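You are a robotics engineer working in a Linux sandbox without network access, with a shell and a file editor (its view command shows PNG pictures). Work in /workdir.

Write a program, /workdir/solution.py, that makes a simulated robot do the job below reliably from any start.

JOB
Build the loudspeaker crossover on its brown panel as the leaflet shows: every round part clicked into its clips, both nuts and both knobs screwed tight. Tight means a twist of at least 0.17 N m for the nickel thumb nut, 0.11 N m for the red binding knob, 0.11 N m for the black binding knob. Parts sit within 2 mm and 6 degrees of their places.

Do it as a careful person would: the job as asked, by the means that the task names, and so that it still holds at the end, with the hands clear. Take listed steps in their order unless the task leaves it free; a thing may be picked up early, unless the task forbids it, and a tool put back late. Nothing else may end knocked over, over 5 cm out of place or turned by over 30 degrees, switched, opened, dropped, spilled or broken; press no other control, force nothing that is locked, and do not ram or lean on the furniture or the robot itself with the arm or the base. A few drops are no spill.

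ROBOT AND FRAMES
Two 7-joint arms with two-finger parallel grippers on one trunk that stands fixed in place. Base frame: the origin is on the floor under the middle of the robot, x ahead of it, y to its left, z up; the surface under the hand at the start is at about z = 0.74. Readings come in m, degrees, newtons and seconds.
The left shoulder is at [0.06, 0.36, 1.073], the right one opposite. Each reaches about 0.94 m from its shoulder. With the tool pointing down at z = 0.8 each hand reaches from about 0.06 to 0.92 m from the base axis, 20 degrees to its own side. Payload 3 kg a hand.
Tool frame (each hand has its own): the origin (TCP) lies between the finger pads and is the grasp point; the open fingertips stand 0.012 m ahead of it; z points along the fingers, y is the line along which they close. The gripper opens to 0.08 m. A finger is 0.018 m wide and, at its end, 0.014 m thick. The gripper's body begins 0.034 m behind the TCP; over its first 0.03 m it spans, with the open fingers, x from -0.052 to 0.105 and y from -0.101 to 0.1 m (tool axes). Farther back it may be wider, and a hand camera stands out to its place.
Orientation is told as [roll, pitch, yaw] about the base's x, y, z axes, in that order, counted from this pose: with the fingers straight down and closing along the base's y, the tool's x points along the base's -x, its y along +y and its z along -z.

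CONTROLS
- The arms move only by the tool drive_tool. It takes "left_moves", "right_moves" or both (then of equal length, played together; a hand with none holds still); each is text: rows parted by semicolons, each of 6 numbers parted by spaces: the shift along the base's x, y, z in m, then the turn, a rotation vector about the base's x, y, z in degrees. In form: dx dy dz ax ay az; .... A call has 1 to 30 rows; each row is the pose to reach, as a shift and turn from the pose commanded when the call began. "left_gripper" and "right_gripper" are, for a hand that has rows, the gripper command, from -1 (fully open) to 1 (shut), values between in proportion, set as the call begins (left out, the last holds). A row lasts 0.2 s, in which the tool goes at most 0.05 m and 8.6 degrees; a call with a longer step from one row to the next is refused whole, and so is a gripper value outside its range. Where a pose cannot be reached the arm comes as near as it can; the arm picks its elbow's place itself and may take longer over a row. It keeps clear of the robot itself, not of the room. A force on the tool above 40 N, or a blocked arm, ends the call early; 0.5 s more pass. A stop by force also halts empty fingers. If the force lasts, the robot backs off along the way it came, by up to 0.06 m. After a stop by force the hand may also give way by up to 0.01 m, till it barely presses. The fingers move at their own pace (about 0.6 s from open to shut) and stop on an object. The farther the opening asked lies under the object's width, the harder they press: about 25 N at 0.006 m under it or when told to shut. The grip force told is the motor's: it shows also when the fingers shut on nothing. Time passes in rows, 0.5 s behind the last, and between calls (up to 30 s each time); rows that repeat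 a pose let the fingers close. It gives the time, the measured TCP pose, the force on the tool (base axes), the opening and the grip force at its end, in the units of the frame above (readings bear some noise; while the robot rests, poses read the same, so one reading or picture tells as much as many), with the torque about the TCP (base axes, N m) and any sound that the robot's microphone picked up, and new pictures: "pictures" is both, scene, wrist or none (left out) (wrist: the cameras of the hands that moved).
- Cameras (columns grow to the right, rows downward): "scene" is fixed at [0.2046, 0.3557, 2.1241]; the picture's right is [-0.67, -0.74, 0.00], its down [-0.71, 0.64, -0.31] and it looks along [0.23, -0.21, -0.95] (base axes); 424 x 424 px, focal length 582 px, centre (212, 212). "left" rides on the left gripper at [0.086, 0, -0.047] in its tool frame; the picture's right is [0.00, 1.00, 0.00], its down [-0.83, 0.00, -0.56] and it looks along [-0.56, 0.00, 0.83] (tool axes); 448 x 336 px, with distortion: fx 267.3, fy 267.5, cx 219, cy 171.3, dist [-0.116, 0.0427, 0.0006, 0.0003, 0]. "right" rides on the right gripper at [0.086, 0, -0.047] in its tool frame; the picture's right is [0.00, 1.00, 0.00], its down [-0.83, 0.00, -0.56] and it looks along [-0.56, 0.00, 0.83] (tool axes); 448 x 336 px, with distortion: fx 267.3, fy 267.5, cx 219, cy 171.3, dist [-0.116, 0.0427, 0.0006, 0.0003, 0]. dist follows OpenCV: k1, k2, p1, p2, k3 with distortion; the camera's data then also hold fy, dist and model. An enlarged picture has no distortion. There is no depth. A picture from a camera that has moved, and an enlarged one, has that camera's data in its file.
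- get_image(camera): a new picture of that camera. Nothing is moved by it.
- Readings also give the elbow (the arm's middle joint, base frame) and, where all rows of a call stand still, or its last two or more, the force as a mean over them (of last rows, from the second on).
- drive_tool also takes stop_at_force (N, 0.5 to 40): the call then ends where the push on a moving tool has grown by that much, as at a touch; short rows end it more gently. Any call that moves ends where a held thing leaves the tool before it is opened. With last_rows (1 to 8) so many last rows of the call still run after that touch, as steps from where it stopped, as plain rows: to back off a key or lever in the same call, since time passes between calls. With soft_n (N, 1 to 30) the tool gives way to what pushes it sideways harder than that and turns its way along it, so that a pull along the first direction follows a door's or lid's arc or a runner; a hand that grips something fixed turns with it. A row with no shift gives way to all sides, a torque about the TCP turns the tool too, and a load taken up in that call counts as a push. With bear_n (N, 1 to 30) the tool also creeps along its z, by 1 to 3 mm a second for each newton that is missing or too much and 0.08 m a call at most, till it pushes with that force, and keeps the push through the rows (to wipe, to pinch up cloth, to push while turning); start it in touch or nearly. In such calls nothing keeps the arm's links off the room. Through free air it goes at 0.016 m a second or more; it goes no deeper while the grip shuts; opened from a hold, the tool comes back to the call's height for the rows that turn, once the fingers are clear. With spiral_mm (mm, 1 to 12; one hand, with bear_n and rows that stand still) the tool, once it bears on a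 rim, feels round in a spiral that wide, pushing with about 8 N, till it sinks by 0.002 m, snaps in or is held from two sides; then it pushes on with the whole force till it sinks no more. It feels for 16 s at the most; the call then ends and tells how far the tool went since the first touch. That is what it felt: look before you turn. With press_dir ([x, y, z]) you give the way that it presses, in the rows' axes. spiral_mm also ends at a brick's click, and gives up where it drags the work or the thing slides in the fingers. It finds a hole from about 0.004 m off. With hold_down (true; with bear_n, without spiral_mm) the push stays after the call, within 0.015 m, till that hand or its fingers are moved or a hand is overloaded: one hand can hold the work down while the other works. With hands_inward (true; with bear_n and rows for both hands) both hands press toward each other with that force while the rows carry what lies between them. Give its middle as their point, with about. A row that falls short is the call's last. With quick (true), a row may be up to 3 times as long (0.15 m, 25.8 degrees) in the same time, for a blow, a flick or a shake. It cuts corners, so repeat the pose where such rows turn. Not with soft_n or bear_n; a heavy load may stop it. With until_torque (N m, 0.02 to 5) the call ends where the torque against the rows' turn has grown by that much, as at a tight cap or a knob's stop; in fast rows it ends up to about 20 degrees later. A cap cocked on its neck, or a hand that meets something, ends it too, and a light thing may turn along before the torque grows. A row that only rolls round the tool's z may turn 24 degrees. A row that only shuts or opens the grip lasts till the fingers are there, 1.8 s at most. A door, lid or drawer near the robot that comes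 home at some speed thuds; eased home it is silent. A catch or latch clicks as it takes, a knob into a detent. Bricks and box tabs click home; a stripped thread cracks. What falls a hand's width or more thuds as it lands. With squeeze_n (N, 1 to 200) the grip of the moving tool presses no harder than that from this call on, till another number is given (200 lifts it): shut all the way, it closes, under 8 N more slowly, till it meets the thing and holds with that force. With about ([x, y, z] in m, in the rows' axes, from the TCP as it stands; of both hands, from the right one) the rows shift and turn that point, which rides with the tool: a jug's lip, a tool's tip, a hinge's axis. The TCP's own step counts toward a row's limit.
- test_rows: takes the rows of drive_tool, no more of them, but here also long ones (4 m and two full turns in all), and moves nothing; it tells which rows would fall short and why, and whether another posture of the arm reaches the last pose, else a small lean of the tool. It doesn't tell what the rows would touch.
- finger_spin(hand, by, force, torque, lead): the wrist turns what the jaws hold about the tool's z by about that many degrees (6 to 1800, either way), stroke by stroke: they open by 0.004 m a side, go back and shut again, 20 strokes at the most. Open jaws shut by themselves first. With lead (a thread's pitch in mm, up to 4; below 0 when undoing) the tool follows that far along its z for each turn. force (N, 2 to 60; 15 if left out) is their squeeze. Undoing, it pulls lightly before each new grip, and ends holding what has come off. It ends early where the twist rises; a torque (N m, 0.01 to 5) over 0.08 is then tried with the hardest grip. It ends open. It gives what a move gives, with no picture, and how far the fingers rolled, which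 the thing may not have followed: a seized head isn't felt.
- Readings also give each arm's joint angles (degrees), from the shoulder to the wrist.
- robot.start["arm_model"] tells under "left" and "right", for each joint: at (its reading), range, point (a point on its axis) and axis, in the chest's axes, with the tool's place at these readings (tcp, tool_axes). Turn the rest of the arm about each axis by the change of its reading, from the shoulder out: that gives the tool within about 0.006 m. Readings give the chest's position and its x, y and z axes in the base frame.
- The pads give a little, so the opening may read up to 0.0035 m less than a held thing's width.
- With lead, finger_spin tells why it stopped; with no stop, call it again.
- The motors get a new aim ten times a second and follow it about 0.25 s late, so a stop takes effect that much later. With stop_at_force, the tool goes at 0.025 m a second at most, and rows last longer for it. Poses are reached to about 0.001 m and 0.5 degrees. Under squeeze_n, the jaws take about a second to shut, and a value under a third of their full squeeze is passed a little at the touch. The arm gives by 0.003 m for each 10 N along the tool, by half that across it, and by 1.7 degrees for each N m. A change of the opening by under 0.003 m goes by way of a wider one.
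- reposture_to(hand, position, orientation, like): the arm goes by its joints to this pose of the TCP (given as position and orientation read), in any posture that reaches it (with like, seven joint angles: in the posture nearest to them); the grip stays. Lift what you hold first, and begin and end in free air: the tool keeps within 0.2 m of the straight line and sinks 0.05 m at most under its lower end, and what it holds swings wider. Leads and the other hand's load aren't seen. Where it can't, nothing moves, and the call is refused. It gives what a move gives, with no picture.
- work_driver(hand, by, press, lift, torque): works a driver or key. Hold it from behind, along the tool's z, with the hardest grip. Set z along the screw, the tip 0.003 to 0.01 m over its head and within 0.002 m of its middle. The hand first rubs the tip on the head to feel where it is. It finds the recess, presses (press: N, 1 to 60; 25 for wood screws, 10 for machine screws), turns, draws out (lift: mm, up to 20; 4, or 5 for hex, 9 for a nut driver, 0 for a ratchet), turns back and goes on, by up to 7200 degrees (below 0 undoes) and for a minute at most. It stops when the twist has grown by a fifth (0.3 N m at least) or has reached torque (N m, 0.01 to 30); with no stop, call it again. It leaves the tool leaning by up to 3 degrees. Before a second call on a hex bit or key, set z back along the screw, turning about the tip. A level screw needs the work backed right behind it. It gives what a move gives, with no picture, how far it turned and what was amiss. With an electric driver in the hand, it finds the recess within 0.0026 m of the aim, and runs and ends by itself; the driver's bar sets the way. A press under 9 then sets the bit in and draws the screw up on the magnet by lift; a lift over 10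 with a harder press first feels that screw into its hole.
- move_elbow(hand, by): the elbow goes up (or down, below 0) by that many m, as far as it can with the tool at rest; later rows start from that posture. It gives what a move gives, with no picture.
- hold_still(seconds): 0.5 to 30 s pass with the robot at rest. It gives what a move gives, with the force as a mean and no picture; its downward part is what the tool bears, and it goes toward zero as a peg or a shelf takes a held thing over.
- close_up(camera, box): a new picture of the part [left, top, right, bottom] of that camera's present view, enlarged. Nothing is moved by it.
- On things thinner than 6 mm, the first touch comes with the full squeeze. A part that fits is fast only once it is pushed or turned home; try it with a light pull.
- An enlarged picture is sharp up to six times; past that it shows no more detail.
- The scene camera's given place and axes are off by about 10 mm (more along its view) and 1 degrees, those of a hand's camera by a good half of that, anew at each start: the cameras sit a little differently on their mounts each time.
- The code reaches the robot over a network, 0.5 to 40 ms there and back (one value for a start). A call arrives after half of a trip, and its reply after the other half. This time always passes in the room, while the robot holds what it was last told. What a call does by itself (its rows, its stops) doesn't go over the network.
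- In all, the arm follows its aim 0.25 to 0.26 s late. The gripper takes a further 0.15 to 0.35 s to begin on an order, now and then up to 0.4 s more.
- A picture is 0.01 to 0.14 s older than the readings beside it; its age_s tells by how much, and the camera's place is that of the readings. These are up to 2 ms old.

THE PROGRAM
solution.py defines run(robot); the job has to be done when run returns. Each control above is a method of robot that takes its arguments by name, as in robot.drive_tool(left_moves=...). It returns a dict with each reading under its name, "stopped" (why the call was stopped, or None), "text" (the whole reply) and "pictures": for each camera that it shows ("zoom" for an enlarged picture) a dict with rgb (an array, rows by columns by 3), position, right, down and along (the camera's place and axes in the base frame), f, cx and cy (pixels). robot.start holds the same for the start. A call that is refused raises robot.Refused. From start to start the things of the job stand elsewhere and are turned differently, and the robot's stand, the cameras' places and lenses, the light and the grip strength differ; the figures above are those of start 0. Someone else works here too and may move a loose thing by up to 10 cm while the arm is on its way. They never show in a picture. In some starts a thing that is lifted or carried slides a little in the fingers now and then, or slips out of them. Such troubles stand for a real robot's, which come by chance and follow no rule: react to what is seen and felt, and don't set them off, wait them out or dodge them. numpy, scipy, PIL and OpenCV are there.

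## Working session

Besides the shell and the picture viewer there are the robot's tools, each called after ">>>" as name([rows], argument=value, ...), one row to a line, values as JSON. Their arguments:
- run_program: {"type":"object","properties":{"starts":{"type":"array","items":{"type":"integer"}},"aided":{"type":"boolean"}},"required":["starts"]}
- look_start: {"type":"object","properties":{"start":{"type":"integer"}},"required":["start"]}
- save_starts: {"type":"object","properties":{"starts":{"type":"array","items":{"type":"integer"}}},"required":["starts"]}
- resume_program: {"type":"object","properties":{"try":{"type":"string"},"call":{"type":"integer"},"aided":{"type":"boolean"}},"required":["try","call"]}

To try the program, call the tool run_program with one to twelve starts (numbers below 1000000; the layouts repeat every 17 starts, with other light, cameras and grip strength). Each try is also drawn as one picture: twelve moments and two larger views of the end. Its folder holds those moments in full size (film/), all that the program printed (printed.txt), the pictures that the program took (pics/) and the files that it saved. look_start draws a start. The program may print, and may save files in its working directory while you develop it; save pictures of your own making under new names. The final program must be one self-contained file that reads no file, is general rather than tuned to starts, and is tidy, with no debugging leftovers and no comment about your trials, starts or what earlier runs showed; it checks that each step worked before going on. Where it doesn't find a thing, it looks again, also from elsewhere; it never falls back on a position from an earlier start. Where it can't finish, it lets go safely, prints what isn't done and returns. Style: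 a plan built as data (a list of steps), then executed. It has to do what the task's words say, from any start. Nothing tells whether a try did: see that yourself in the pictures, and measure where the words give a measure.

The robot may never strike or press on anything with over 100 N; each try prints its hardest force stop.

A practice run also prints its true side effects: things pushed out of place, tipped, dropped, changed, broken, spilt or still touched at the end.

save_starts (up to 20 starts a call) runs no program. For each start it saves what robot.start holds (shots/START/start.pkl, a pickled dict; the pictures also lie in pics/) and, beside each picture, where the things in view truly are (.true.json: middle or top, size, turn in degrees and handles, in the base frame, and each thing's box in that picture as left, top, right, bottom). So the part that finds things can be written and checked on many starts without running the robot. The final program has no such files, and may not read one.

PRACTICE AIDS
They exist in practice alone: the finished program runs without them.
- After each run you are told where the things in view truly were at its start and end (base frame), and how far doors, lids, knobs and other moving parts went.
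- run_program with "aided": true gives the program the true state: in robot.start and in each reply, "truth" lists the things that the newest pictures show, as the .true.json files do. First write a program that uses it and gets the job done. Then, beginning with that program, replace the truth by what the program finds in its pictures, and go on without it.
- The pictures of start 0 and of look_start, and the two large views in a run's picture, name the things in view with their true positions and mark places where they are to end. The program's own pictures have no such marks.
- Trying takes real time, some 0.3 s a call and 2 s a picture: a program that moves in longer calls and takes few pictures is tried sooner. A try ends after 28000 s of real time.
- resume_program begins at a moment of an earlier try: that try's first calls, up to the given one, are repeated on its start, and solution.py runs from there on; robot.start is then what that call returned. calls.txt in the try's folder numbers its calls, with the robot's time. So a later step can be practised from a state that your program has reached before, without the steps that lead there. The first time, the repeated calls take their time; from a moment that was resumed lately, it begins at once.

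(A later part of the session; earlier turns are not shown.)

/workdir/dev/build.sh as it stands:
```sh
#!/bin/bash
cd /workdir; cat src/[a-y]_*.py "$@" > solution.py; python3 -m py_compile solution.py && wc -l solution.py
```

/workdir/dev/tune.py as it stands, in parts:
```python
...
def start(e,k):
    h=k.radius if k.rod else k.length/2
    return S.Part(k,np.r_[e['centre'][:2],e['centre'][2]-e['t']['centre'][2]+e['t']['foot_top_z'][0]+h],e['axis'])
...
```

```bash
cd /workdir && cat dev/x6.py dev/util.py && sed -n 1,40p runs/015_start13/calls.txt | cut -c1-220 && python3 - <<'E'
import pickle,numpy as np,glob
s=pickle.load(open(sorted(glob.glob('/workdir/shots/*/start.pkl'))[0],'rb'))
print(s.keys())
m=s['arm_model']['left']
print(m)
E
```

```text
def creep(a,p,ax,step=.004,force=3):
    n=max(1,math.ceil((a.place[2]-p[2])/step)); z0=a.place[2]
    for i in range(n):
        q=np.r_[p[:2],z0+(p[2]-z0)*(i+1)/n]
        r=Rotation.from_matrix(ax@a.axes.T).as_rotvec(degrees=True)
        a.drive([np.r_[q-a.place,r]*k/2 for k in(1,2)],stop_at_force=force)
        if a.reply['stopped']: return True
def run(robot):
    L,R=Arm(robot,'left'),Arm(robot,'right')
    truth=robot.start['truth']
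    def T(n,k=0): return [t for t in truth if n in t['name']][k]
    L.move([.35,.5,1.05],attitude(),brisk=True)
    rough=np.array([.61,.09,.754,0]); calibrate(R,rough); off=R.panel[:3]-rough[:3]
    def tr(name):
        r=robot.close_up(camera='right',box=[190,240,250,285])
        return [(t['name'][:9],t['centre'],t['yaw'],t['tilt']) for t in r['truth'] if t['name'].startswith((name,'crossover'))]
    truth.append(dict(name='black binding knob',centre=[.5125,.0143,.749]))
    def screw(name,post):
        for k in range(12):
            z=base_to_panel(R.panel,R.place)[2]
            R.drive([[0]*6],opening=R.width+.009) 
            a=R.joints[6]+195; n=math.ceil(a/24)
            R.drive([[0,0,0,0,0,a*(i+1)/n] for i in range(n)])
            ax=attitude(yaw=R.reply['right_orientation'][2])
            settle(R,panel_to_base(R.panel,[*post,z]),ax,n=2)
            R.drive([[0]*6],opening=0); st(R,'shut')
            R.drive([[0,0,-.001*a/360,0,0,-a] for a in range(20,301,20)],until_torque=.1); st(R,'turn'); print(tr(name))
            if R.reply['stopped']: break
        for k in range(14):
            R.drive([[0,0,0,0,0,-3]]*3); print('step',R.torque[2],R.reply['right_orientation'][2],R.width,tr(name))
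    for name,k,h,d,grip,post,seat,top in (('small air',0,20,42,16,(50,8),0,36),('clamp',0,5,32,11,(50,8),20,36),('nickel',0,15,24,17,(50,8),25,36),('black post',0,8,20,14,(56,-106),0,22),('black bind',0,18,18,19,(56,-106),8,22)):
        t=T(name,k); c=np.array(t['centre'])+off; z=c[2]+(grip-h/2)*MM
        ax=attitude(); R.move([c[0],c[1],.86],ax,opening=(d+14)*MM); R.move([c[0],c[1],z+.025],ax); creep(R,np.r_[c[:2],z],ax,.008,6); st(R,name+' down'); print(R.place-c)
        R.drive([[0]*6],opening=0); st(R,'grip'); R.shift([0,0,.08]); st(R,'lift'); OUT[name+'0']=R.zoom([110,170,330,335])
        p=panel_to_base(R.panel,[*post,top+grip+25]); R.move(p+[0,0,.01],ax); R.move(p,ax)
        creep(R,panel_to_base(R.panel,[*post,top+grip+3]),ax,.006); st(R,'over'); OUT[name+'1']=R.zoom([110,170,330,335])
        hit=creep(R,panel_to_base(R.panel,[*post,seat+grip-2]),ax,.003); st(R,'touch'); print(hit,tr(name)); OUT[name+'2']=R.zoom([110,170,330,335])
        if name in('nickel','black bind'): screw(name,post)
        R.drive([[0]*6],opening=R.width+.009); R.shift([0,0,.06]); OUT[name+'3']=R.zoom_on(panel_to_base(R.panel,[*post,seat+h/2]),.035); print(tr(name))
    pickle.dump({k:v.__dict__ for k,v in OUT.items()},open('views.pkl','wb'))
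    print('.'*2000)

import pickle
np.set_printoptions(suppress=True,linewidth=200,precision=4)
OUT={}
def st(a,tag=''):
    r=a.reply
    extra=[l for l in r['text'].split('\n') if not l.startswith(('left','right','chest','time_s'))]
    print(tag,'t',r['time_s'],base_to_panel(a.panel,a.place).round(1),r[a.side+'_orientation'],'f',a.force,'tq',a.torque[2],'w',a.width,r[a.side+'_finger_force'],(r['stopped'] or '')[:60],[e[:90] for e in extra if 'stopped in' not in e])
def settle(a,p,ax=None,tol=.0004,n=5):
    for i in range(n):
        a.move(p,ax if i<2 else None)
        if np.linalg.norm((a.place-p)[:2])<tol: break
def pick(a,c,yaw,z,opening):
    ax=attitude(0,0,yaw)
    a.move([c[0],c[1],.85],ax,opening=opening); settle(a,np.array([c[0],c[1],z+.025]),ax)
    a.move([c[0],c[1],z],stop_at_force=8); st(a,'down')
    a.shift([0,0,0],opening=0,rest=5); st(a,'grip')
    a.shift([0,0,.09]); st(a,'lift')
1 0.0 s get_image
2 0.0 s get_image
3 1.4 s drive_tool
4 3.2 s drive_tool
5 3.2 s get_image
6 4.4 s close_up
7 4.4 s close_up
8 4.4 s close_up
9 4.4 s close_up
10 5.8 s drive_tool
11 5.8 s close_up
12 5.8 s close_up
13 5.8 s close_up
14 5.8 s close_up
15 7.5 s drive_tool
16 7.5 s close_up
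17 7.5 s close_up
18 7.6 s close_up
19 7.6 s close_up
20 9.4 s drive_tool
21 9.4 s close_up
22 9.4 s close_up
23 9.4 s close_up
24 9.4 s close_up
25 12.0 s drive_tool
26 12.0 s close_up
27 12.1 s close_up
28 12.1 s close_up
29 12.1 s close_up
30 13.9 s drive_tool
31 13.9 s close_up
32 13.9 s close_up
33 13.9 s close_up
34 13.9 s close_up
35 15.5 s drive_tool
36 15.5 s close_up
37 15.5 s close_up
38 15.5 s close_up
39 15.5 s close_up
40 18.0 s drive_tool
dict_keys(['stopped', 'text', 'time_s', 'left_position', 'left_orientation', 'left_wrist_force', 'left_torque', 'left_grip_width', 'left_finger_force', 'left_joint angles', 'left_elbow', 'right_position', 'right_orientation', 'right_wrist_force', 'right_torque', 'right_grip_width', 'right_finger_force', 'right_joint angles', 'right_elbow', 'chest position', 'chest axes', 'pictures', 'arm_model'])
{'at': [4.1, -9.76, 4.23, 142.57, 0.98, 47.16, 7.61], 'range': [[-164.0, 164.0], [-99.0, 99.0], [-164.0, 164.0], [6.0, 174.0], [-164.0, 164.0], [-33.0, 179.0], [-209.0, 119.0]], 'point': [[0.06, 0.36, 0.0], [0.06, 0.36, 0.0], [0.0066, 0.3638, 0.3114], [0.087, 0.352, 0.3254], [0.4215, 0.3059, 0.1248], [0.4215, 0.3059, 0.1248], [0.5088, 0.2942, 0.0178]], 'axis': [[0.0, 0.0, -1.0], [0.0715, 0.9974, 0.0], [0.1691, -0.0121, -0.9855], [0.1439, 0.9895, 0.0125], [-0.7269, 0.0971, 0.6799], [0.1324, 0.9912, 0.0], [-0.0001, 0.0, 1.0]], 'slides': [False, False, False, False, False, False, False], 'tcp': [0.5088, 0.2942, -0.0822], 'tool_axes': [[-1.0, 0.0, -0.0001], [0.0, 1.0, 0.0], [0.0001, 0.0, -1.0]]}
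```

>>> run_program(starts=[17,18,19,20,21,22,23,24,25], aided=true)

```text
start 17: the program ran to its end; ended at 76 s after 161 calls; force stops 0; side effects: none; picture: runs/016_start17/film.png
truly, at the start (base frame, m): large air coil middle [0.677, -0.163, 0.765], turned -90.0 degrees; clamp disc middle [0.607, -0.163, 0.762], turned -90.0 degrees; small air coil middle [0.43, -0.216, 0.75], turned 150.0 degrees; clamp disc middle [0.607, -0.251, 0.762], turned -90.0 degrees; red post collar middle [0.511, -0.241, 0.756], turned 110.0 degrees; black post collar middle [0.795, -0.261, 0.744], turned 165.0 degrees; green power resistor middle [0.575, 0.411, 0.747], turned 48.0 degrees; blue film capacitor middle [0.752, 0.387, 0.748], turned -126.0 degrees; white speaker fuse middle [0.546, 0.295, 0.759], turned 112.0 degrees; yellow film capacitor middle [0.433, 0.229, 0.753], turned -109.0 degrees; red tweeter capacitor middle [0.742, 0.25, 0.75], turned 49.0 degrees; green power resistor middle [0.625, 0.397, 0.747], turned 60.0 degrees; iron-cored coil middle [0.71, 0.151, 0.752], turned 62.0 degrees; nickel thumb nut middle [0.69, 0.032, 0.747], turned 47.0 degrees; nickel thumb nut middle [0.472, -0.302, 0.747], turned 122.0 degrees; red binding knob middle [0.717, -0.301, 0.749], turned 81.0 degrees
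truly, at the end (base frame, m): large air coil middle [0.677, -0.163, 0.765], turned -90.0 degrees; clamp disc middle [0.607, -0.163, 0.762], turned -90.0 degrees; small air coil middle [0.43, -0.216, 0.75], turned 150.0 degrees; clamp disc middle [0.607, -0.251, 0.762], turned -90.0 degrees; red post collar middle [0.511, -0.241, 0.756], turned 110.0 degrees; black post collar middle [0.795, -0.261, 0.744], turned 165.0 degrees; green power resistor middle [0.575, 0.411, 0.747], turned 48.0 degrees; blue film capacitor middle [0.752, 0.387, 0.748], turned -126.0 degrees; white speaker fuse middle [0.546, 0.295, 0.759], turned 112.0 degrees; yellow film capacitor middle [0.433, 0.229, 0.753], turned -109.0 degrees; red tweeter capacitor middle [0.742, 0.25, 0.75], turned 49.0 degrees; green power resistor middle [0.625, 0.397, 0.747], turned 60.0 degrees; iron-cored coil middle [0.71, 0.151, 0.752], turned 62.0 degrees; nickel thumb nut middle [0.69, 0.032, 0.747], turned 47.0 degrees; nickel thumb nut middle [0.472, -0.302, 0.747], turned 122.0 degrees; red binding knob middle [0.717, -0.301, 0.749], turned 81.0 degrees
5.6  46.   10.6]
[-1. -1. -1.] [  3.5   5.8   5.3 129.1  -0.8  45.4   9.3]
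[ 1. -4.  2.] [ 17.1  16.9  13.  113.5  -5.2  49.9  32.7]
[ 0.  3. -2.] [  -0.4   44.9   35.5   76.7  -26.6   66.5 -142.4]
[-2.  3.  0.] [ -23.1   32.5   35.9   96.2  -21.7   58.6 -159.8]
[ 3. -1. -4.] [ -33.4   -9.9   44.3  145.8   10.4   41.3 -177.3]
[ 0. -1.  3.] [ -24.3   10.1   59.4  129.   -11.7   46.7 -137.3]
real 126.44345498085022 0.6400418281555176 2 MemTotal:        4080424 kB
MemFree:         2902824 kB
MemA

start 18: the program ran to its end; ended at 71 s after 161 calls; force stops 0; side effects: none; picture: runs/016_start18/film.png
truly, at the start (base frame, m): large air coil middle [0.673, -0.197, 0.765], turned -151.0 degrees; clamp disc middle [0.607, -0.113, 0.762], turned -90.0 degrees; small air coil middle [0.743, -0.105, 0.75], turned 13.0 degrees; clamp disc middle [0.607, -0.201, 0.762], turned -90.0 degrees; black post collar middle [0.381, 0.139, 0.744], turned 170.0 degrees; green power resistor middle [0.41, 0.321, 0.747], turned 7.0 degrees; blue film capacitor middle [0.699, 0.127, 0.748], turned 30.0 degrees; white speaker fuse middle [0.725, 0.192, 0.747], turned -36.0 degrees; yellow film capacitor middle [0.593, 0.449, 0.753], turned 93.0 degrees; red tweeter capacitor middle [0.737, 0.319, 0.756], turned 169.0 degrees; green power resistor middle [0.663, 0.274, 0.759], turned -90.0 degrees; iron-cored coil middle [0.728, 0.387, 0.752], turned 91.0 degrees; nickel thumb nut middle [0.522, -0.264, 0.747], turned -165.0 degrees; nickel thumb nut middle [0.465, -0.237, 0.75], turned -35.0 degrees; red binding knob middle [0.746, -0.015, 0.749], turned -60.0 degrees; black binding knob middle [0.734, -0.154, 0.749], turned 178.0 degrees
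truly, at the end (base frame, m): large air coil middle [0.673, -0.197, 0.765], turned -151.0 degrees; clamp disc middle [0.607, -0.113, 0.762], turned -90.0 degrees; small air coil middle [0.743, -0.105, 0.75], turned 13.0 degrees; clamp disc middle [0.607, -0.201, 0.762], turned -90.0 degrees; red post collar middle [0.359, -0.087, 0.744], turned 0.0 degrees; blue film capacitor middle [0.699, 0.127, 0.748], turned 30.0 degrees; white speaker fuse middle [0.725, 0.192, 0.747], turned -36.0 degrees; yellow film capacitor middle [0.593, 0.449, 0.753], turned 93.0 degrees; red tweeter capacitor middle [0.737, 0.319, 0.756], turned 169.0 degrees; green power resistor middle [0.663, 0.274, 0.759], turned -90.0 degrees; iron-cored coil middle [0.728, 0.387, 0.752], turned 91.0 degrees; nickel thumb nut middle [0.522, -0.264, 0.747], turned -165.0 degrees; nickel thumb nut middle [0.465, -0.237, 0.75], turned -35.0 degrees; red binding knob middle [0.746, -0.015, 0.749], turned -60.0 degrees; black binding knob middle [0.734, -0.154, 0.749], turned 178.0 degrees; brass thumb nut middle [0.503, 0.513, 0.759], turned -90.0 degrees
5.1  44.1  20.4]
[ 1.  4. -1.] [ 11.3   7.6   3.1 126.8  -0.3  45.5  14.8]
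[ 3. -1. -1.] [ 24.4  21.7   9.8 106.4  -4.5  52.1  36.2]
[-1. -2.  3.] [   6.    48.6   33.9   68.7  -26.3   70.1 -140.7]
[-2.  6. -3.] [ -17.4   33.9   34.9   94.3  -21.8   58.7 -155.6]
[ 4. -3.  3.] [ -28.1   -8.4   44.6  143.3    8.8   42.9 -170.2]
[-4. -2.  2.] [ -11.9   14.8   52.1  123.7  -15.3   48.4 -130.2]
real 125.56004524230957 0.6217076778411865 2 MemTotal:        4080424 kB
MemFree:         2923996 kB
MemA

start 19: the program ran to its end; ended at 70 s after 161 calls; force stops 0; side effects: none; picture: runs/016_start19/film.png
truly, at the start (base frame, m): large air coil middle [0.69, -0.191, 0.765], turned -90.0 degrees; clamp disc middle [0.62, -0.191, 0.762], turned -90.0 degrees; small air coil middle [0.737, -0.075, 0.75], turned -125.0 degrees; clamp disc middle [0.621, -0.279, 0.762], turned -90.0 degrees; red post collar middle [0.572, -0.265, 0.756], turned -169.0 degrees; black post collar middle [0.385, 0.082, 0.744], turned 24.0 degrees; blue film capacitor middle [0.724, 0.181, 0.748], turned -105.0 degrees; white speaker fuse middle [0.663, 0.411, 0.747], turned 40.0 degrees; yellow film capacitor middle [0.433, 0.211, 0.753], turned 117.0 degrees; red tweeter capacitor middle [0.593, 0.399, 0.75], turned -76.0 degrees; green power resistor middle [0.448, 0.398, 0.747], turned -78.0 degrees; iron-cored coil middle [0.733, 0.063, 0.752], turned -143.0 degrees; nickel thumb nut middle [0.445, -0.113, 0.747], turned -88.0 degrees; nickel thumb nut middle [0.694, -0.249, 0.759], turned -98.0 degrees; red binding knob middle [0.748, -0.319, 0.749], turned 78.0 degrees; black binding knob middle [0.476, -0.278, 0.749], turned -37.0 degrees
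truly, at the end (base frame, m): large air coil middle [0.69, -0.191, 0.765], turned -90.0 degrees; clamp disc middle [0.62, -0.191, 0.762], turned -90.0 degrees; small air coil middle [0.737, -0.075, 0.75], turned -125.0 degrees; clamp disc middle [0.621, -0.279, 0.762], turned -90.0 degrees; red post collar middle [0.572, -0.265, 0.756], turned -169.0 degrees; green power resistor middle [0.484, 0.295, 0.759], turned 143.0 degrees; blue film capacitor middle [0.724, 0.181, 0.748], turned -105.0 degrees; white speaker fuse middle [0.663, 0.411, 0.747], turned 40.0 degrees; yellow film capacitor middle [0.433, 0.211, 0.753], turned 117.0 degrees; red tweeter capacitor middle [0.593, 0.399, 0.75], turned -76.0 degrees; iron-cored coil middle [0.733, 0.063, 0.752], turned -143.0 degrees; nickel thumb nut middle [0.445, -0.113, 0.747], turned -88.0 degrees; nickel thumb nut middle [0.694, -0.249, 0.759], turned -98.0 degrees; red binding knob middle [0.748, -0.319, 0.749], turned 78.0 degrees; black binding knob middle [0.476, -0.278, 0.749], turned -37.0 degrees; brass thumb nut middle [0.503, 0.517, 0.759], turned -90.0 degrees
6.1  44.8  10.8]
[-2. -0.  1.] [  2.9   5.5   5.8 129.2  -1.1  45.6   9.4]
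[-2.  1.  0.] [ 16.9  17.2  13.8 113.4  -5.3  50.   33.4]
[ 3. -0.  0.] [  -0.9   45.4   36.1   75.8  -26.7   67.5 -143. ]
[-2. -1. -3.] [ -24.    32.9   36.5   96.5  -22.1   58.2 -160. ]
[ 2. -2. -0.] [ -34.5  -11.    45.3  145.8   11.5   42.3 -178.3]
[-3.  2.  1.] [ -24.4   10.1   60.   129.4  -12.8   46.3 -135.7]
real 128.22793817520142 0.8101093769073486 2 MemTotal:        4080424 kB
MemFree:         2645084 kB
MemA

start 20: the program ran to its end; ended at 77 s after 161 calls; force stops 0; side effects: none; picture: runs/016_start20/film.png
truly, at the start (base frame, m): large air coil middle [0.766, 0.025, 0.753], turned -54.0 degrees; clamp disc middle [0.657, -0.063, 0.762], turned -90.0 degrees; small air coil middle [0.777, 0.113, 0.75], turned -155.0 degrees; clamp disc middle [0.657, -0.151, 0.762], turned -90.0 degrees; red post collar middle [0.422, 0.008, 0.744], turned 136.0 degrees; black post collar middle [0.766, 0.195, 0.744], turned 122.0 degrees; green power resistor middle [0.482, 0.198, 0.747], turned -59.0 degrees; blue film capacitor middle [0.601, 0.516, 0.748], turned -24.0 degrees; white speaker fuse middle [0.488, 0.38, 0.747], turned 18.0 degrees; yellow film capacitor middle [0.743, 0.502, 0.753], turned -106.0 degrees; red tweeter capacitor middle [0.813, 0.461, 0.75], turned 122.0 degrees; green power resistor middle [0.54, 0.429, 0.759], turned -145.0 degrees; iron-cored coil middle [0.745, 0.317, 0.764], turned -48.0 degrees; nickel thumb nut middle [0.546, -0.087, 0.759], turned 171.0 degrees; nickel thumb nut middle [0.795, -0.126, 0.747], turned 147.0 degrees; red binding knob middle [0.529, -0.218, 0.749], turned -125.0 degrees
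truly, at the end (base frame, m): large air coil middle [0.766, 0.025, 0.753], turned -54.0 degrees; clamp disc middle [0.657, -0.063, 0.762], turned -90.0 degrees; small air coil middle [0.777, 0.113, 0.75], turned -155.0 degrees; clamp disc middle [0.657, -0.151, 0.762], turned -90.0 degrees; red post collar middle [0.422, 0.008, 0.744], turned 136.0 degrees; black post collar middle [0.766, 0.195, 0.744], turned 122.0 degrees; green power resistor middle [0.482, 0.198, 0.747], turned -59.0 degrees; blue film capacitor middle [0.601, 0.516, 0.748], turned -24.0 degrees; white speaker fuse middle [0.488, 0.38, 0.747], turned 18.0 degrees; yellow film capacitor middle [0.743, 0.502, 0.753], turned -106.0 degrees; red tweeter capacitor middle [0.813, 0.461, 0.75], turned 122.0 degrees; green power resistor middle [0.54, 0.429, 0.759], turned -145.0 degrees; iron-cored coil middle [0.745, 0.317, 0.764], turned -48.0 degrees; nickel thumb nut middle [0.546, -0.087, 0.759], turned 171.0 degrees; nickel thumb nut middle [0.795, -0.126, 0.747], turned 147.0 degrees; red binding knob middle [0.529, -0.218, 0.749], turned -125.0 degrees
3.7 156.1   1.8  41.7  25.9]
[-1. -0.  0.] [ 17.7  16.2  -0.6 114.    0.2  49.9  16.9]
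[6. 1. 1.] [31.1 33.8  4.3 86.2 -2.9 60.2 36.3]
[-5. -2. -2.] [  11.2   52.3   30.9   61.2  -25.2   72.8 -140.7]
[ 1. -0.  2.] [  -6.9   44.7   30.4   73.8  -22.6   67.6 -155.1]
[-2.  1. -3.] [ -21.5    4.5   41.9  132.6   -4.7   44.  -156.2]
[-1.  1.  0.] [   1.7   26.4   41.8  107.1  -21.6   54.7 -126.6]
real 131.655353307724 0.6524145603179932 2 MemTotal:        4080424 kB
MemFree:         2822396 kB
MemA

start 21: the program ran to its end; ended at 72 s after 161 calls; force stops 0; side effects: none; picture: runs/016_start21/film.png
truly, at the start (base frame, m): large air coil middle [0.712, -0.104, 0.765], turned 29.0 degrees; clamp disc middle [0.607, -0.113, 0.762], turned -90.0 degrees; small air coil middle [0.518, -0.102, 0.762], turned 125.0 degrees; clamp disc middle [0.607, -0.201, 0.762], turned -90.0 degrees; red post collar middle [0.412, -0.121, 0.744], turned -155.0 degrees; black post collar middle [0.42, 0.09, 0.744], turned 4.0 degrees; green power resistor middle [0.754, 0.299, 0.747], turned -108.0 degrees; blue film capacitor middle [0.566, 0.451, 0.748], turned 149.0 degrees; white speaker fuse middle [0.408, 0.209, 0.747], turned -64.0 degrees; yellow film capacitor middle [0.686, 0.042, 0.753], turned 179.0 degrees; red tweeter capacitor middle [0.697, 0.25, 0.762], turned 36.0 degrees; green power resistor middle [0.431, 0.139, 0.747], turned -18.0 degrees; iron-cored coil middle [0.719, 0.165, 0.752], turned 51.0 degrees; nickel thumb nut middle [0.71, 0.086, 0.747], turned -68.0 degrees; nickel thumb nut middle [0.704, -0.015, 0.747], turned 114.0 degrees; red binding knob middle [0.473, -0.265, 0.749], turned 33.0 degrees
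truly, at the end (base frame, m): large air coil middle [0.712, -0.104, 0.765], turned 29.0 degrees; clamp disc middle [0.607, -0.113, 0.762], turned -90.0 degrees; small air coil middle [0.518, -0.102, 0.762], turned 125.0 degrees; clamp disc middle [0.607, -0.201, 0.762], turned -90.0 degrees; red post collar middle [0.412, -0.121, 0.744], turned -155.0 degrees; black post collar middle [0.42, 0.09, 0.744], turned 4.0 degrees; blue film capacitor middle [0.566, 0.451, 0.748], turned 149.0 degrees; white speaker fuse middle [0.408, 0.209, 0.747], turned -64.0 degrees; yellow film capacitor middle [0.686, 0.042, 0.753], turned 179.0 degrees; red tweeter capacitor middle [0.697, 0.25, 0.762], turned 36.0 degrees; green power resistor middle [0.431, 0.139, 0.747], turned -18.0 degrees; iron-cored coil middle [0.719, 0.165, 0.752], turned 51.0 degrees; nickel thumb nut middle [0.71, 0.086, 0.747], turned -68.0 degrees; nickel thumb nut middle [0.704, -0.015, 0.747], turned 114.0 degrees; red binding knob middle [0.473, -0.265, 0.749], turned 33.0 degrees; black binding knob middle [0.668, -0.266, 0.749], turned -54.0 degrees
8.9  44.9  16.9]
[-0. -2. -4.] [  4.7   7.5   8.9 127.5  -1.9  45.4  14.8]
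[-2.  0.  3.] [ 19.5  21.   15.4 107.7  -7.   52.   38.3]
[ 0. -2. -2.] [   3.6   50.    37.6   68.8  -29.7   70.5 -139.3]
[ 1. -1. -3.] [ -22.4   36.1   40.5   93.8  -26.1   59.9 -154. ]
[-1.  0.  2.] [ -36.6  -11.3   53.6  144.1   13.4   43.2 -173.2]
[-1.  1. -0.] [ -18.3   18.2   59.   123.3  -21.1   49.2 -126.7]
real 127.47941446304321 0.7993581295013428 2 MemTotal:        4080424 kB
MemFree:         2583144 kB
MemA

start 22: the program ran to its end; ended at 73 s after 161 calls; force stops 0; side effects: none; picture: runs/016_start22/film.png
truly, at the start (base frame, m): large air coil middle [0.455, -0.05, 0.753], turned 163.0 degrees; clamp disc middle [0.657, -0.163, 0.762], turned -90.0 degrees; small air coil middle [0.785, -0.21, 0.756], turned 142.0 degrees; clamp disc middle [0.657, -0.251, 0.762], turned -90.0 degrees; red post collar middle [0.78, -0.088, 0.744], turned 4.0 degrees; black post collar middle [0.42, -0.142, 0.744], turned 174.0 degrees; green power resistor middle [0.737, 0.271, 0.759], turned -41.0 degrees; blue film capacitor middle [0.634, 0.338, 0.76], turned -138.0 degrees; white speaker fuse middle [0.499, 0.363, 0.747], turned 172.0 degrees; yellow film capacitor middle [0.733, 0.056, 0.753], turned 104.0 degrees; red tweeter capacitor middle [0.767, 0.152, 0.75], turned -128.0 degrees; green power resistor middle [0.793, -0.007, 0.747], turned 71.0 degrees; iron-cored coil middle [0.705, 0.42, 0.752], turned 143.0 degrees; nickel thumb nut middle [0.672, -0.314, 0.747], turned 77.0 degrees; nickel thumb nut middle [0.578, -0.24, 0.759], turned -95.0 degrees; red binding knob middle [0.538, -0.299, 0.749], turned -84.0 degrees
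truly, at the end (base frame, m): large air coil middle [0.455, -0.05, 0.753], turned 163.0 degrees; clamp disc middle [0.657, -0.163, 0.762], turned -90.0 degrees; small air coil middle [0.785, -0.21, 0.756], turned 142.0 degrees; clamp disc middle [0.657, -0.251, 0.762], turned -90.0 degrees; red post collar middle [0.78, -0.088, 0.744], turned 4.0 degrees; black post collar middle [0.42, -0.142, 0.744], turned 174.0 degrees; green power resistor middle [0.737, 0.271, 0.759], turned -41.0 degrees; white speaker fuse middle [0.499, 0.363, 0.747], turned 172.0 degrees; yellow film capacitor middle [0.733, 0.056, 0.753], turned 104.0 degrees; red tweeter capacitor middle [0.767, 0.152, 0.75], turned -128.0 degrees; green power resistor middle [0.793, -0.007, 0.747], turned 71.0 degrees; iron-cored coil middle [0.705, 0.42, 0.752], turned 143.0 degrees; nickel thumb nut middle [0.672, -0.314, 0.747], turned 77.0 degrees; nickel thumb nut middle [0.578, -0.24, 0.759], turned -95.0 degrees; red binding knob middle [0.538, -0.299, 0.749], turned -84.0 degrees; black binding knob middle [0.475, -0.242, 0.749], turned 37.0 degrees
4   3.8  42.6  10.1]
[ 1. -0.  1.] [  3.3  13.2   4.7 118.5  -1.7  48.6   8.9]
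[-1.  1. -1.] [ 18.1  24.   10.6 103.   -5.3  53.4  31. ]
[ 1. -1. -1.] [   4.7   55.6   33.6   56.1  -28.1   75.2 -147.2]
[ 0. -0.  1.] [ -20.5   42.5   36.6   80.7  -26.3   65.3 -160.1]
[1. 0. 1.] [ -41.2   -0.5   50.5  136.9    0.5   43.3 -171. ]
[-1.  0. -1.] [ -18.6   18.4   52.2  120.8  -19.3   49.4 -134.9]
real 116.48348212242126 0.795276403427124 2 MemTotal:        4080424 kB
MemFree:         3114484 kB
MemA

start 23: the program ran to its end; ended at 75 s after 161 calls; force stops 0; side effects: none; picture: runs/016_start23/film.png
truly, at the start (base frame, m): large air coil middle [0.543, -0.209, 0.763], turned 90.0 degrees; clamp disc middle [0.654, -0.075, 0.762], turned -91.0 degrees; small air coil middle [0.742, -0.017, 0.757], turned -148.0 degrees; clamp disc middle [0.652, -0.163, 0.762], turned -91.0 degrees; red post collar middle [0.789, 0.119, 0.744], turned -114.0 degrees; black post collar middle [0.602, -0.079, 0.756], turned 8.0 degrees; green power resistor middle [0.48, 0.377, 0.747], turned 44.0 degrees; blue film capacitor middle [0.739, 0.136, 0.748], turned 83.0 degrees; white speaker fuse middle [0.689, 0.495, 0.747], turned 176.0 degrees; yellow film capacitor middle [0.754, 0.225, 0.753], turned -78.0 degrees; red tweeter capacitor middle [0.48, 0.428, 0.75], turned -137.0 degrees; green power resistor middle [0.796, 0.371, 0.747], turned -53.0 degrees; iron-cored coil middle [0.79, 0.508, 0.752], turned 12.0 degrees; nickel thumb nut middle [0.464, -0.102, 0.747], turned 38.0 degrees; nickel thumb nut middle [0.811, -0.19, 0.747], turned 91.0 degrees; red binding knob middle [0.481, 0.119, 0.749], turned 60.0 degrees
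truly, at the end (base frame, m): large air coil middle [0.543, -0.209, 0.763], turned 90.0 degrees; clamp disc middle [0.654, -0.075, 0.762], turned -91.0 degrees; small air coil middle [0.742, -0.017, 0.757], turned -148.0 degrees; clamp disc middle [0.652, -0.163, 0.762], turned -91.0 degrees; red post collar middle [0.789, 0.119, 0.744], turned -114.0 degrees; black post collar middle [0.602, -0.079, 0.756], turned 8.0 degrees; green power resistor middle [0.48, 0.377, 0.747], turned 44.0 degrees; blue film capacitor middle [0.739, 0.136, 0.748], turned 83.0 degrees; white speaker fuse middle [0.689, 0.495, 0.747], turned 176.0 degrees; yellow film capacitor middle [0.754, 0.225, 0.753], turned -78.0 degrees; red tweeter capacitor middle [0.48, 0.428, 0.75], turned -137.0 degrees; green power resistor middle [0.796, 0.371, 0.747], turned -53.0 degrees; iron-cored coil middle [0.79, 0.508, 0.752], turned 12.0 degrees; nickel thumb nut middle [0.464, -0.102, 0.747], turned 38.0 degrees; nickel thumb nut middle [0.811, -0.19, 0.747], turned 91.0 degrees; red binding knob middle [0.481, 0.119, 0.749], turned 60.0 degrees
6 156.4   3.8  41.5  24.5]
[ 2.  3. -1.] [ 13.5  17.2   4.3 113.   -1.4  50.   18.4]
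[ 1. -1.  2.] [28.1 33.1  8.3 87.9 -5.5 59.1 37.9]
[0. 1. 0.] [  11.3   55.    33.2   57.1  -27.8   74.6 -140.1]
[ 2. -3. -0.] [  -8.8   45.6   33.1   74.1  -25.1   67.3 -154. ]
[-5.  4. -0.] [ -25.5    4.6   46.7  132.7   -4.9   44.1 -155.3]
[ 4. -2.  2.] [  -0.6   27.8   44.3  106.4  -23.5   55.3 -125.7]
real 128.28172421455383 0.7264785766601562 2 MemTotal:        4080424 kB
MemFree:         3028388 kB
MemA

start 24: the program ran to its end; ended at 77 s after 161 calls; force stops 0; side effects: none; picture: runs/016_start24/film.png
truly, at the start (base frame, m): large air coil middle [0.754, -0.008, 0.753], turned 133.0 degrees; clamp disc middle [0.65, -0.209, 0.762], turned -91.0 degrees; small air coil middle [0.805, -0.314, 0.75], turned -151.0 degrees; clamp disc middle [0.648, -0.297, 0.762], turned -91.0 degrees; red post collar middle [0.799, -0.166, 0.744], turned -135.0 degrees; black post collar middle [0.792, -0.1, 0.744], turned -48.0 degrees; green power resistor middle [0.512, 0.266, 0.747], turned -126.0 degrees; blue film capacitor middle [0.489, 0.046, 0.748], turned -149.0 degrees; white speaker fuse middle [0.622, 0.326, 0.754], turned 106.0 degrees; yellow film capacitor middle [0.489, 0.344, 0.753], turned -42.0 degrees; red tweeter capacitor middle [0.796, 0.127, 0.75], turned 117.0 degrees; green power resistor middle [0.724, -0.107, 0.747], turned 115.0 degrees; iron-cored coil middle [0.726, 0.361, 0.752], turned -131.0 degrees; nickel thumb nut middle [0.699, -0.37, 0.747], turned 163.0 degrees; nickel thumb nut middle [0.603, -0.227, 0.759], turned -72.0 degrees; red binding knob middle [0.481, -0.323, 0.749], turned 24.0 degrees
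truly, at the end (base frame, m): large air coil middle [0.754, -0.008, 0.753], turned 133.0 degrees; clamp disc middle [0.65, -0.209, 0.762], turned -91.0 degrees; small air coil middle [0.805, -0.314, 0.75], turned -151.0 degrees; clamp disc middle [0.648, -0.297, 0.762], turned -91.0 degrees; red post collar middle [0.799, -0.166, 0.744], turned -135.0 degrees; black post collar middle [0.792, -0.1, 0.744], turned -48.0 degrees; blue film capacitor middle [0.489, 0.046, 0.748], turned -149.0 degrees; white speaker fuse middle [0.622, 0.326, 0.754], turned 106.0 degrees; red tweeter capacitor middle [0.796, 0.127, 0.75], turned 117.0 degrees; green power resistor middle [0.724, -0.107, 0.747], turned 115.0 degrees; iron-cored coil middle [0.726, 0.361, 0.752], turned -131.0 degrees; nickel thumb nut middle [0.699, -0.37, 0.747], turned 163.0 degrees; nickel thumb nut middle [0.603, -0.227, 0.759], turned -72.0 degrees; red binding knob middle [0.481, -0.323, 0.749], turned 24.0 degrees; black binding knob middle [0.487, -0.206, 0.749], turned 175.0 degrees; brass thumb nut middle [0.553, 0.467, 0.759], turned -90.0 degrees
-2.4  42.9   6.5]
[ 1.  0. -0.] [  7.5  12.6  -4.7 119.6   1.4  48.    1.9]
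[ 1. -0.  1.] [ 20.8  20.1   2.8 108.2  -1.2  51.8  24.1]
[-1.  1.  1.] [   1.6   48.4   28.1   66.7  -22.    70.1 -151.1]
[-0. -1. -1.] [ -18.5   39.    27.4   82.8  -18.9   63.  -167.6]
[-1. -0.  1.] [ -31.6   -2.1   35.1  138.4    1.7   43.2 -177.7]
[ 2.  1. -1.] [ -15.4   10.9   43.3  126.   -10.4   46.5 -145.3]
real 128.77100467681885 0.665790319442749 2 MemTotal:        4080424 kB
MemFree:         2733568 kB
MemA

start 25: the program ran to its end; ended at 76 s after 161 calls; force stops 0; side effects: none; picture: runs/016_start25/film.png
truly, at the start (base frame, m): large air coil middle [0.465, -0.151, 0.753], turned -177.0 degrees; clamp disc middle [0.654, -0.131, 0.762], turned -91.0 degrees; small air coil middle [0.711, -0.112, 0.762], turned 177.0 degrees; clamp disc middle [0.652, -0.219, 0.762], turned -91.0 degrees; red post collar middle [0.766, 0.066, 0.744], turned -45.0 degrees; black post collar middle [0.718, -0.177, 0.756], turned 30.0 degrees; green power resistor middle [0.827, 0.369, 0.747], turned -82.0 degrees; blue film capacitor middle [0.58, 0.381, 0.76], turned -85.0 degrees; white speaker fuse middle [0.679, 0.447, 0.747], turned 159.0 degrees; yellow film capacitor middle [0.456, 0.218, 0.753], turned 96.0 degrees; red tweeter capacitor middle [0.727, 0.205, 0.75], turned -115.0 degrees; green power resistor middle [0.501, 0.415, 0.747], turned 69.0 degrees; iron-cored coil middle [0.74, 0.128, 0.752], turned -133.0 degrees; nickel thumb nut middle [0.816, -0.189, 0.747], turned 118.0 degrees; nickel thumb nut middle [0.47, 0.078, 0.747], turned 172.0 degrees; red binding knob middle [0.798, -0.253, 0.749], turned 76.0 degrees
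truly, at the end (base frame, m): large air coil middle [0.465, -0.151, 0.753], turned -177.0 degrees; clamp disc middle [0.654, -0.131, 0.762], turned -91.0 degrees; small air coil middle [0.711, -0.112, 0.762], turned 177.0 degrees; clamp disc middle [0.652, -0.219, 0.762], turned -91.0 degrees; red post collar middle [0.766, 0.066, 0.744], turned -45.0 degrees; black post collar middle [0.718, -0.177, 0.756], turned 30.0 degrees; green power resistor middle [0.827, 0.369, 0.747], turned -82.0 degrees; blue film capacitor middle [0.58, 0.381, 0.76], turned -85.0 degrees; yellow film capacitor middle [0.456, 0.218, 0.753], turned 96.0 degrees; red tweeter capacitor middle [0.727, 0.205, 0.75], turned -115.0 degrees; green power resistor middle [0.501, 0.415, 0.747], turned 69.0 degrees; iron-cored coil middle [0.74, 0.128, 0.752], turned -133.0 degrees; nickel thumb nut middle [0.816, -0.189, 0.747], turned 118.0 degrees; nickel thumb nut middle [0.47, 0.078, 0.747], turned 172.0 degrees; red binding knob middle [0.798, -0.253, 0.749], turned 76.0 degrees; black binding knob middle [0.767, -0.012, 0.749], turned 71.0 degrees
  5.7 158.6   3.4  42.4  17.9]
[ 3.  1. -1.] [ 10.4  15.4   2.5 115.7  -1.2  49.1  13.9]
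[-4. -2. -0.] [24.4 27.5  8.  97.3 -4.3 55.3 34.1]
[1. 2. 1.] [   9.4   56.2   32.3   54.2  -26.9   75.9 -144.4]
[-3. -2.  0.] [ -14.7   43.1   34.6   79.   -25.1   65.7 -157.1]
[1. 3. 0.] [ -32.2    2.4   47.7  134.6   -3.1   43.7 -162.3]
[-2. -3. -0.] [  -9.2   22.5   47.8  114.7  -21.1   51.7 -130.5]
real 124.2160575389862 0.6653387546539307 2 MemTotal:        4080424 kB
MemFree:         2806252 kB
MemA
```

```bash
cd /workdir && sed -i "s/print(' '\*2000)/print('.'*2000)/" dev/x7.py && dev/build.sh dev/x7.py && head -c 1500 runs/016_start17/printed.txt
```

```text
901 solution.py
left [ 5.593e+02  4.020e+01  7.545e+02  1.600e+00  6.000e-01 -3.500e+00
  2.300e+00  1.400e+00  2.000e-01 -1.600e+01] 2323 0.97
[ 0.          0.         -0.00049888] [ 4.84233313e+00  4.69230652e-03 -3.26126671e-02]
[-2.  7. -1.] [ 20.4 -23.4  17.1 160.5  10.2  42.3  28.7]
[-2.  0.  1.] [  2.6 -38.6  -3.2 171.9  -2.9  46.6   1.8]
[3. 1. 4.] [  3.8   4.6  -3.9 129.8   0.6  45.7  -0.3]
[ 3. -3. -3.] [ 17.   12.2   6.1 120.5  -1.9  47.6  24.2]
[-2.  1. -0.] [  -4.3   35.6   28.3   88.5  -18.2   60.7 -151.6]
[-2.  1. -1.] [ -22.7   28.7   26.2   98.6  -14.8   56.2 -171.1]
[ 2. -0.  0.] [ -29.   -10.6   29.5  147.2    7.6   42.3 -185.6]
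[ 1. -0.  2.] [ -16.5   -1.8   43.3  137.9    1.8   43.3 -154.3]
right [ 5.610e+02  4.070e+01  7.541e+02 -1.000e-01 -7.000e-01  4.800e+00
  3.000e+00 -0.000e+00 -2.600e+00 -7.000e-01] 2209 0.93
[-0.00173451 -0.00049492 -0.00013234] [ 4.8832653   0.01625322 -0.03095757]
[ 4.  2. -2.] [ 18.5 -12.   27.4 149.2   8.2  41.9  39.3]
[-1. -4.  2.] [  8.9 -35.4   6.8 169.5   5.6  46.   10.6]
[-1. -1. -1.] [  3.5   5.8   5.3 129.1  -0.8  45.4   9.3]
[ 1. -4.  2.] [ 17.1  16.9  13.  113.5  -5.2  49.9  32.7]
[ 0.  3. -2.] [  -0.4   44.9   35.5   76.7  -26.6   66.5 -142.4]
[-2.  3.  0.] [ -23.1   32.5   35.9   96.2  -21.7   58.6 -159.8]
[ 3. -1. -4.] [ -33.4   -9.9   44.3  145.8   10.4   41.3 -177.3]
[ 0. -1.  3.] [ -24.3   10.1   59.4  129.   -11.7   46.7 -137.3]
real 126.44345498085022 0.6400418281555176 2 MemTotal:        4080424 kB
MemFree:         2902824 
```

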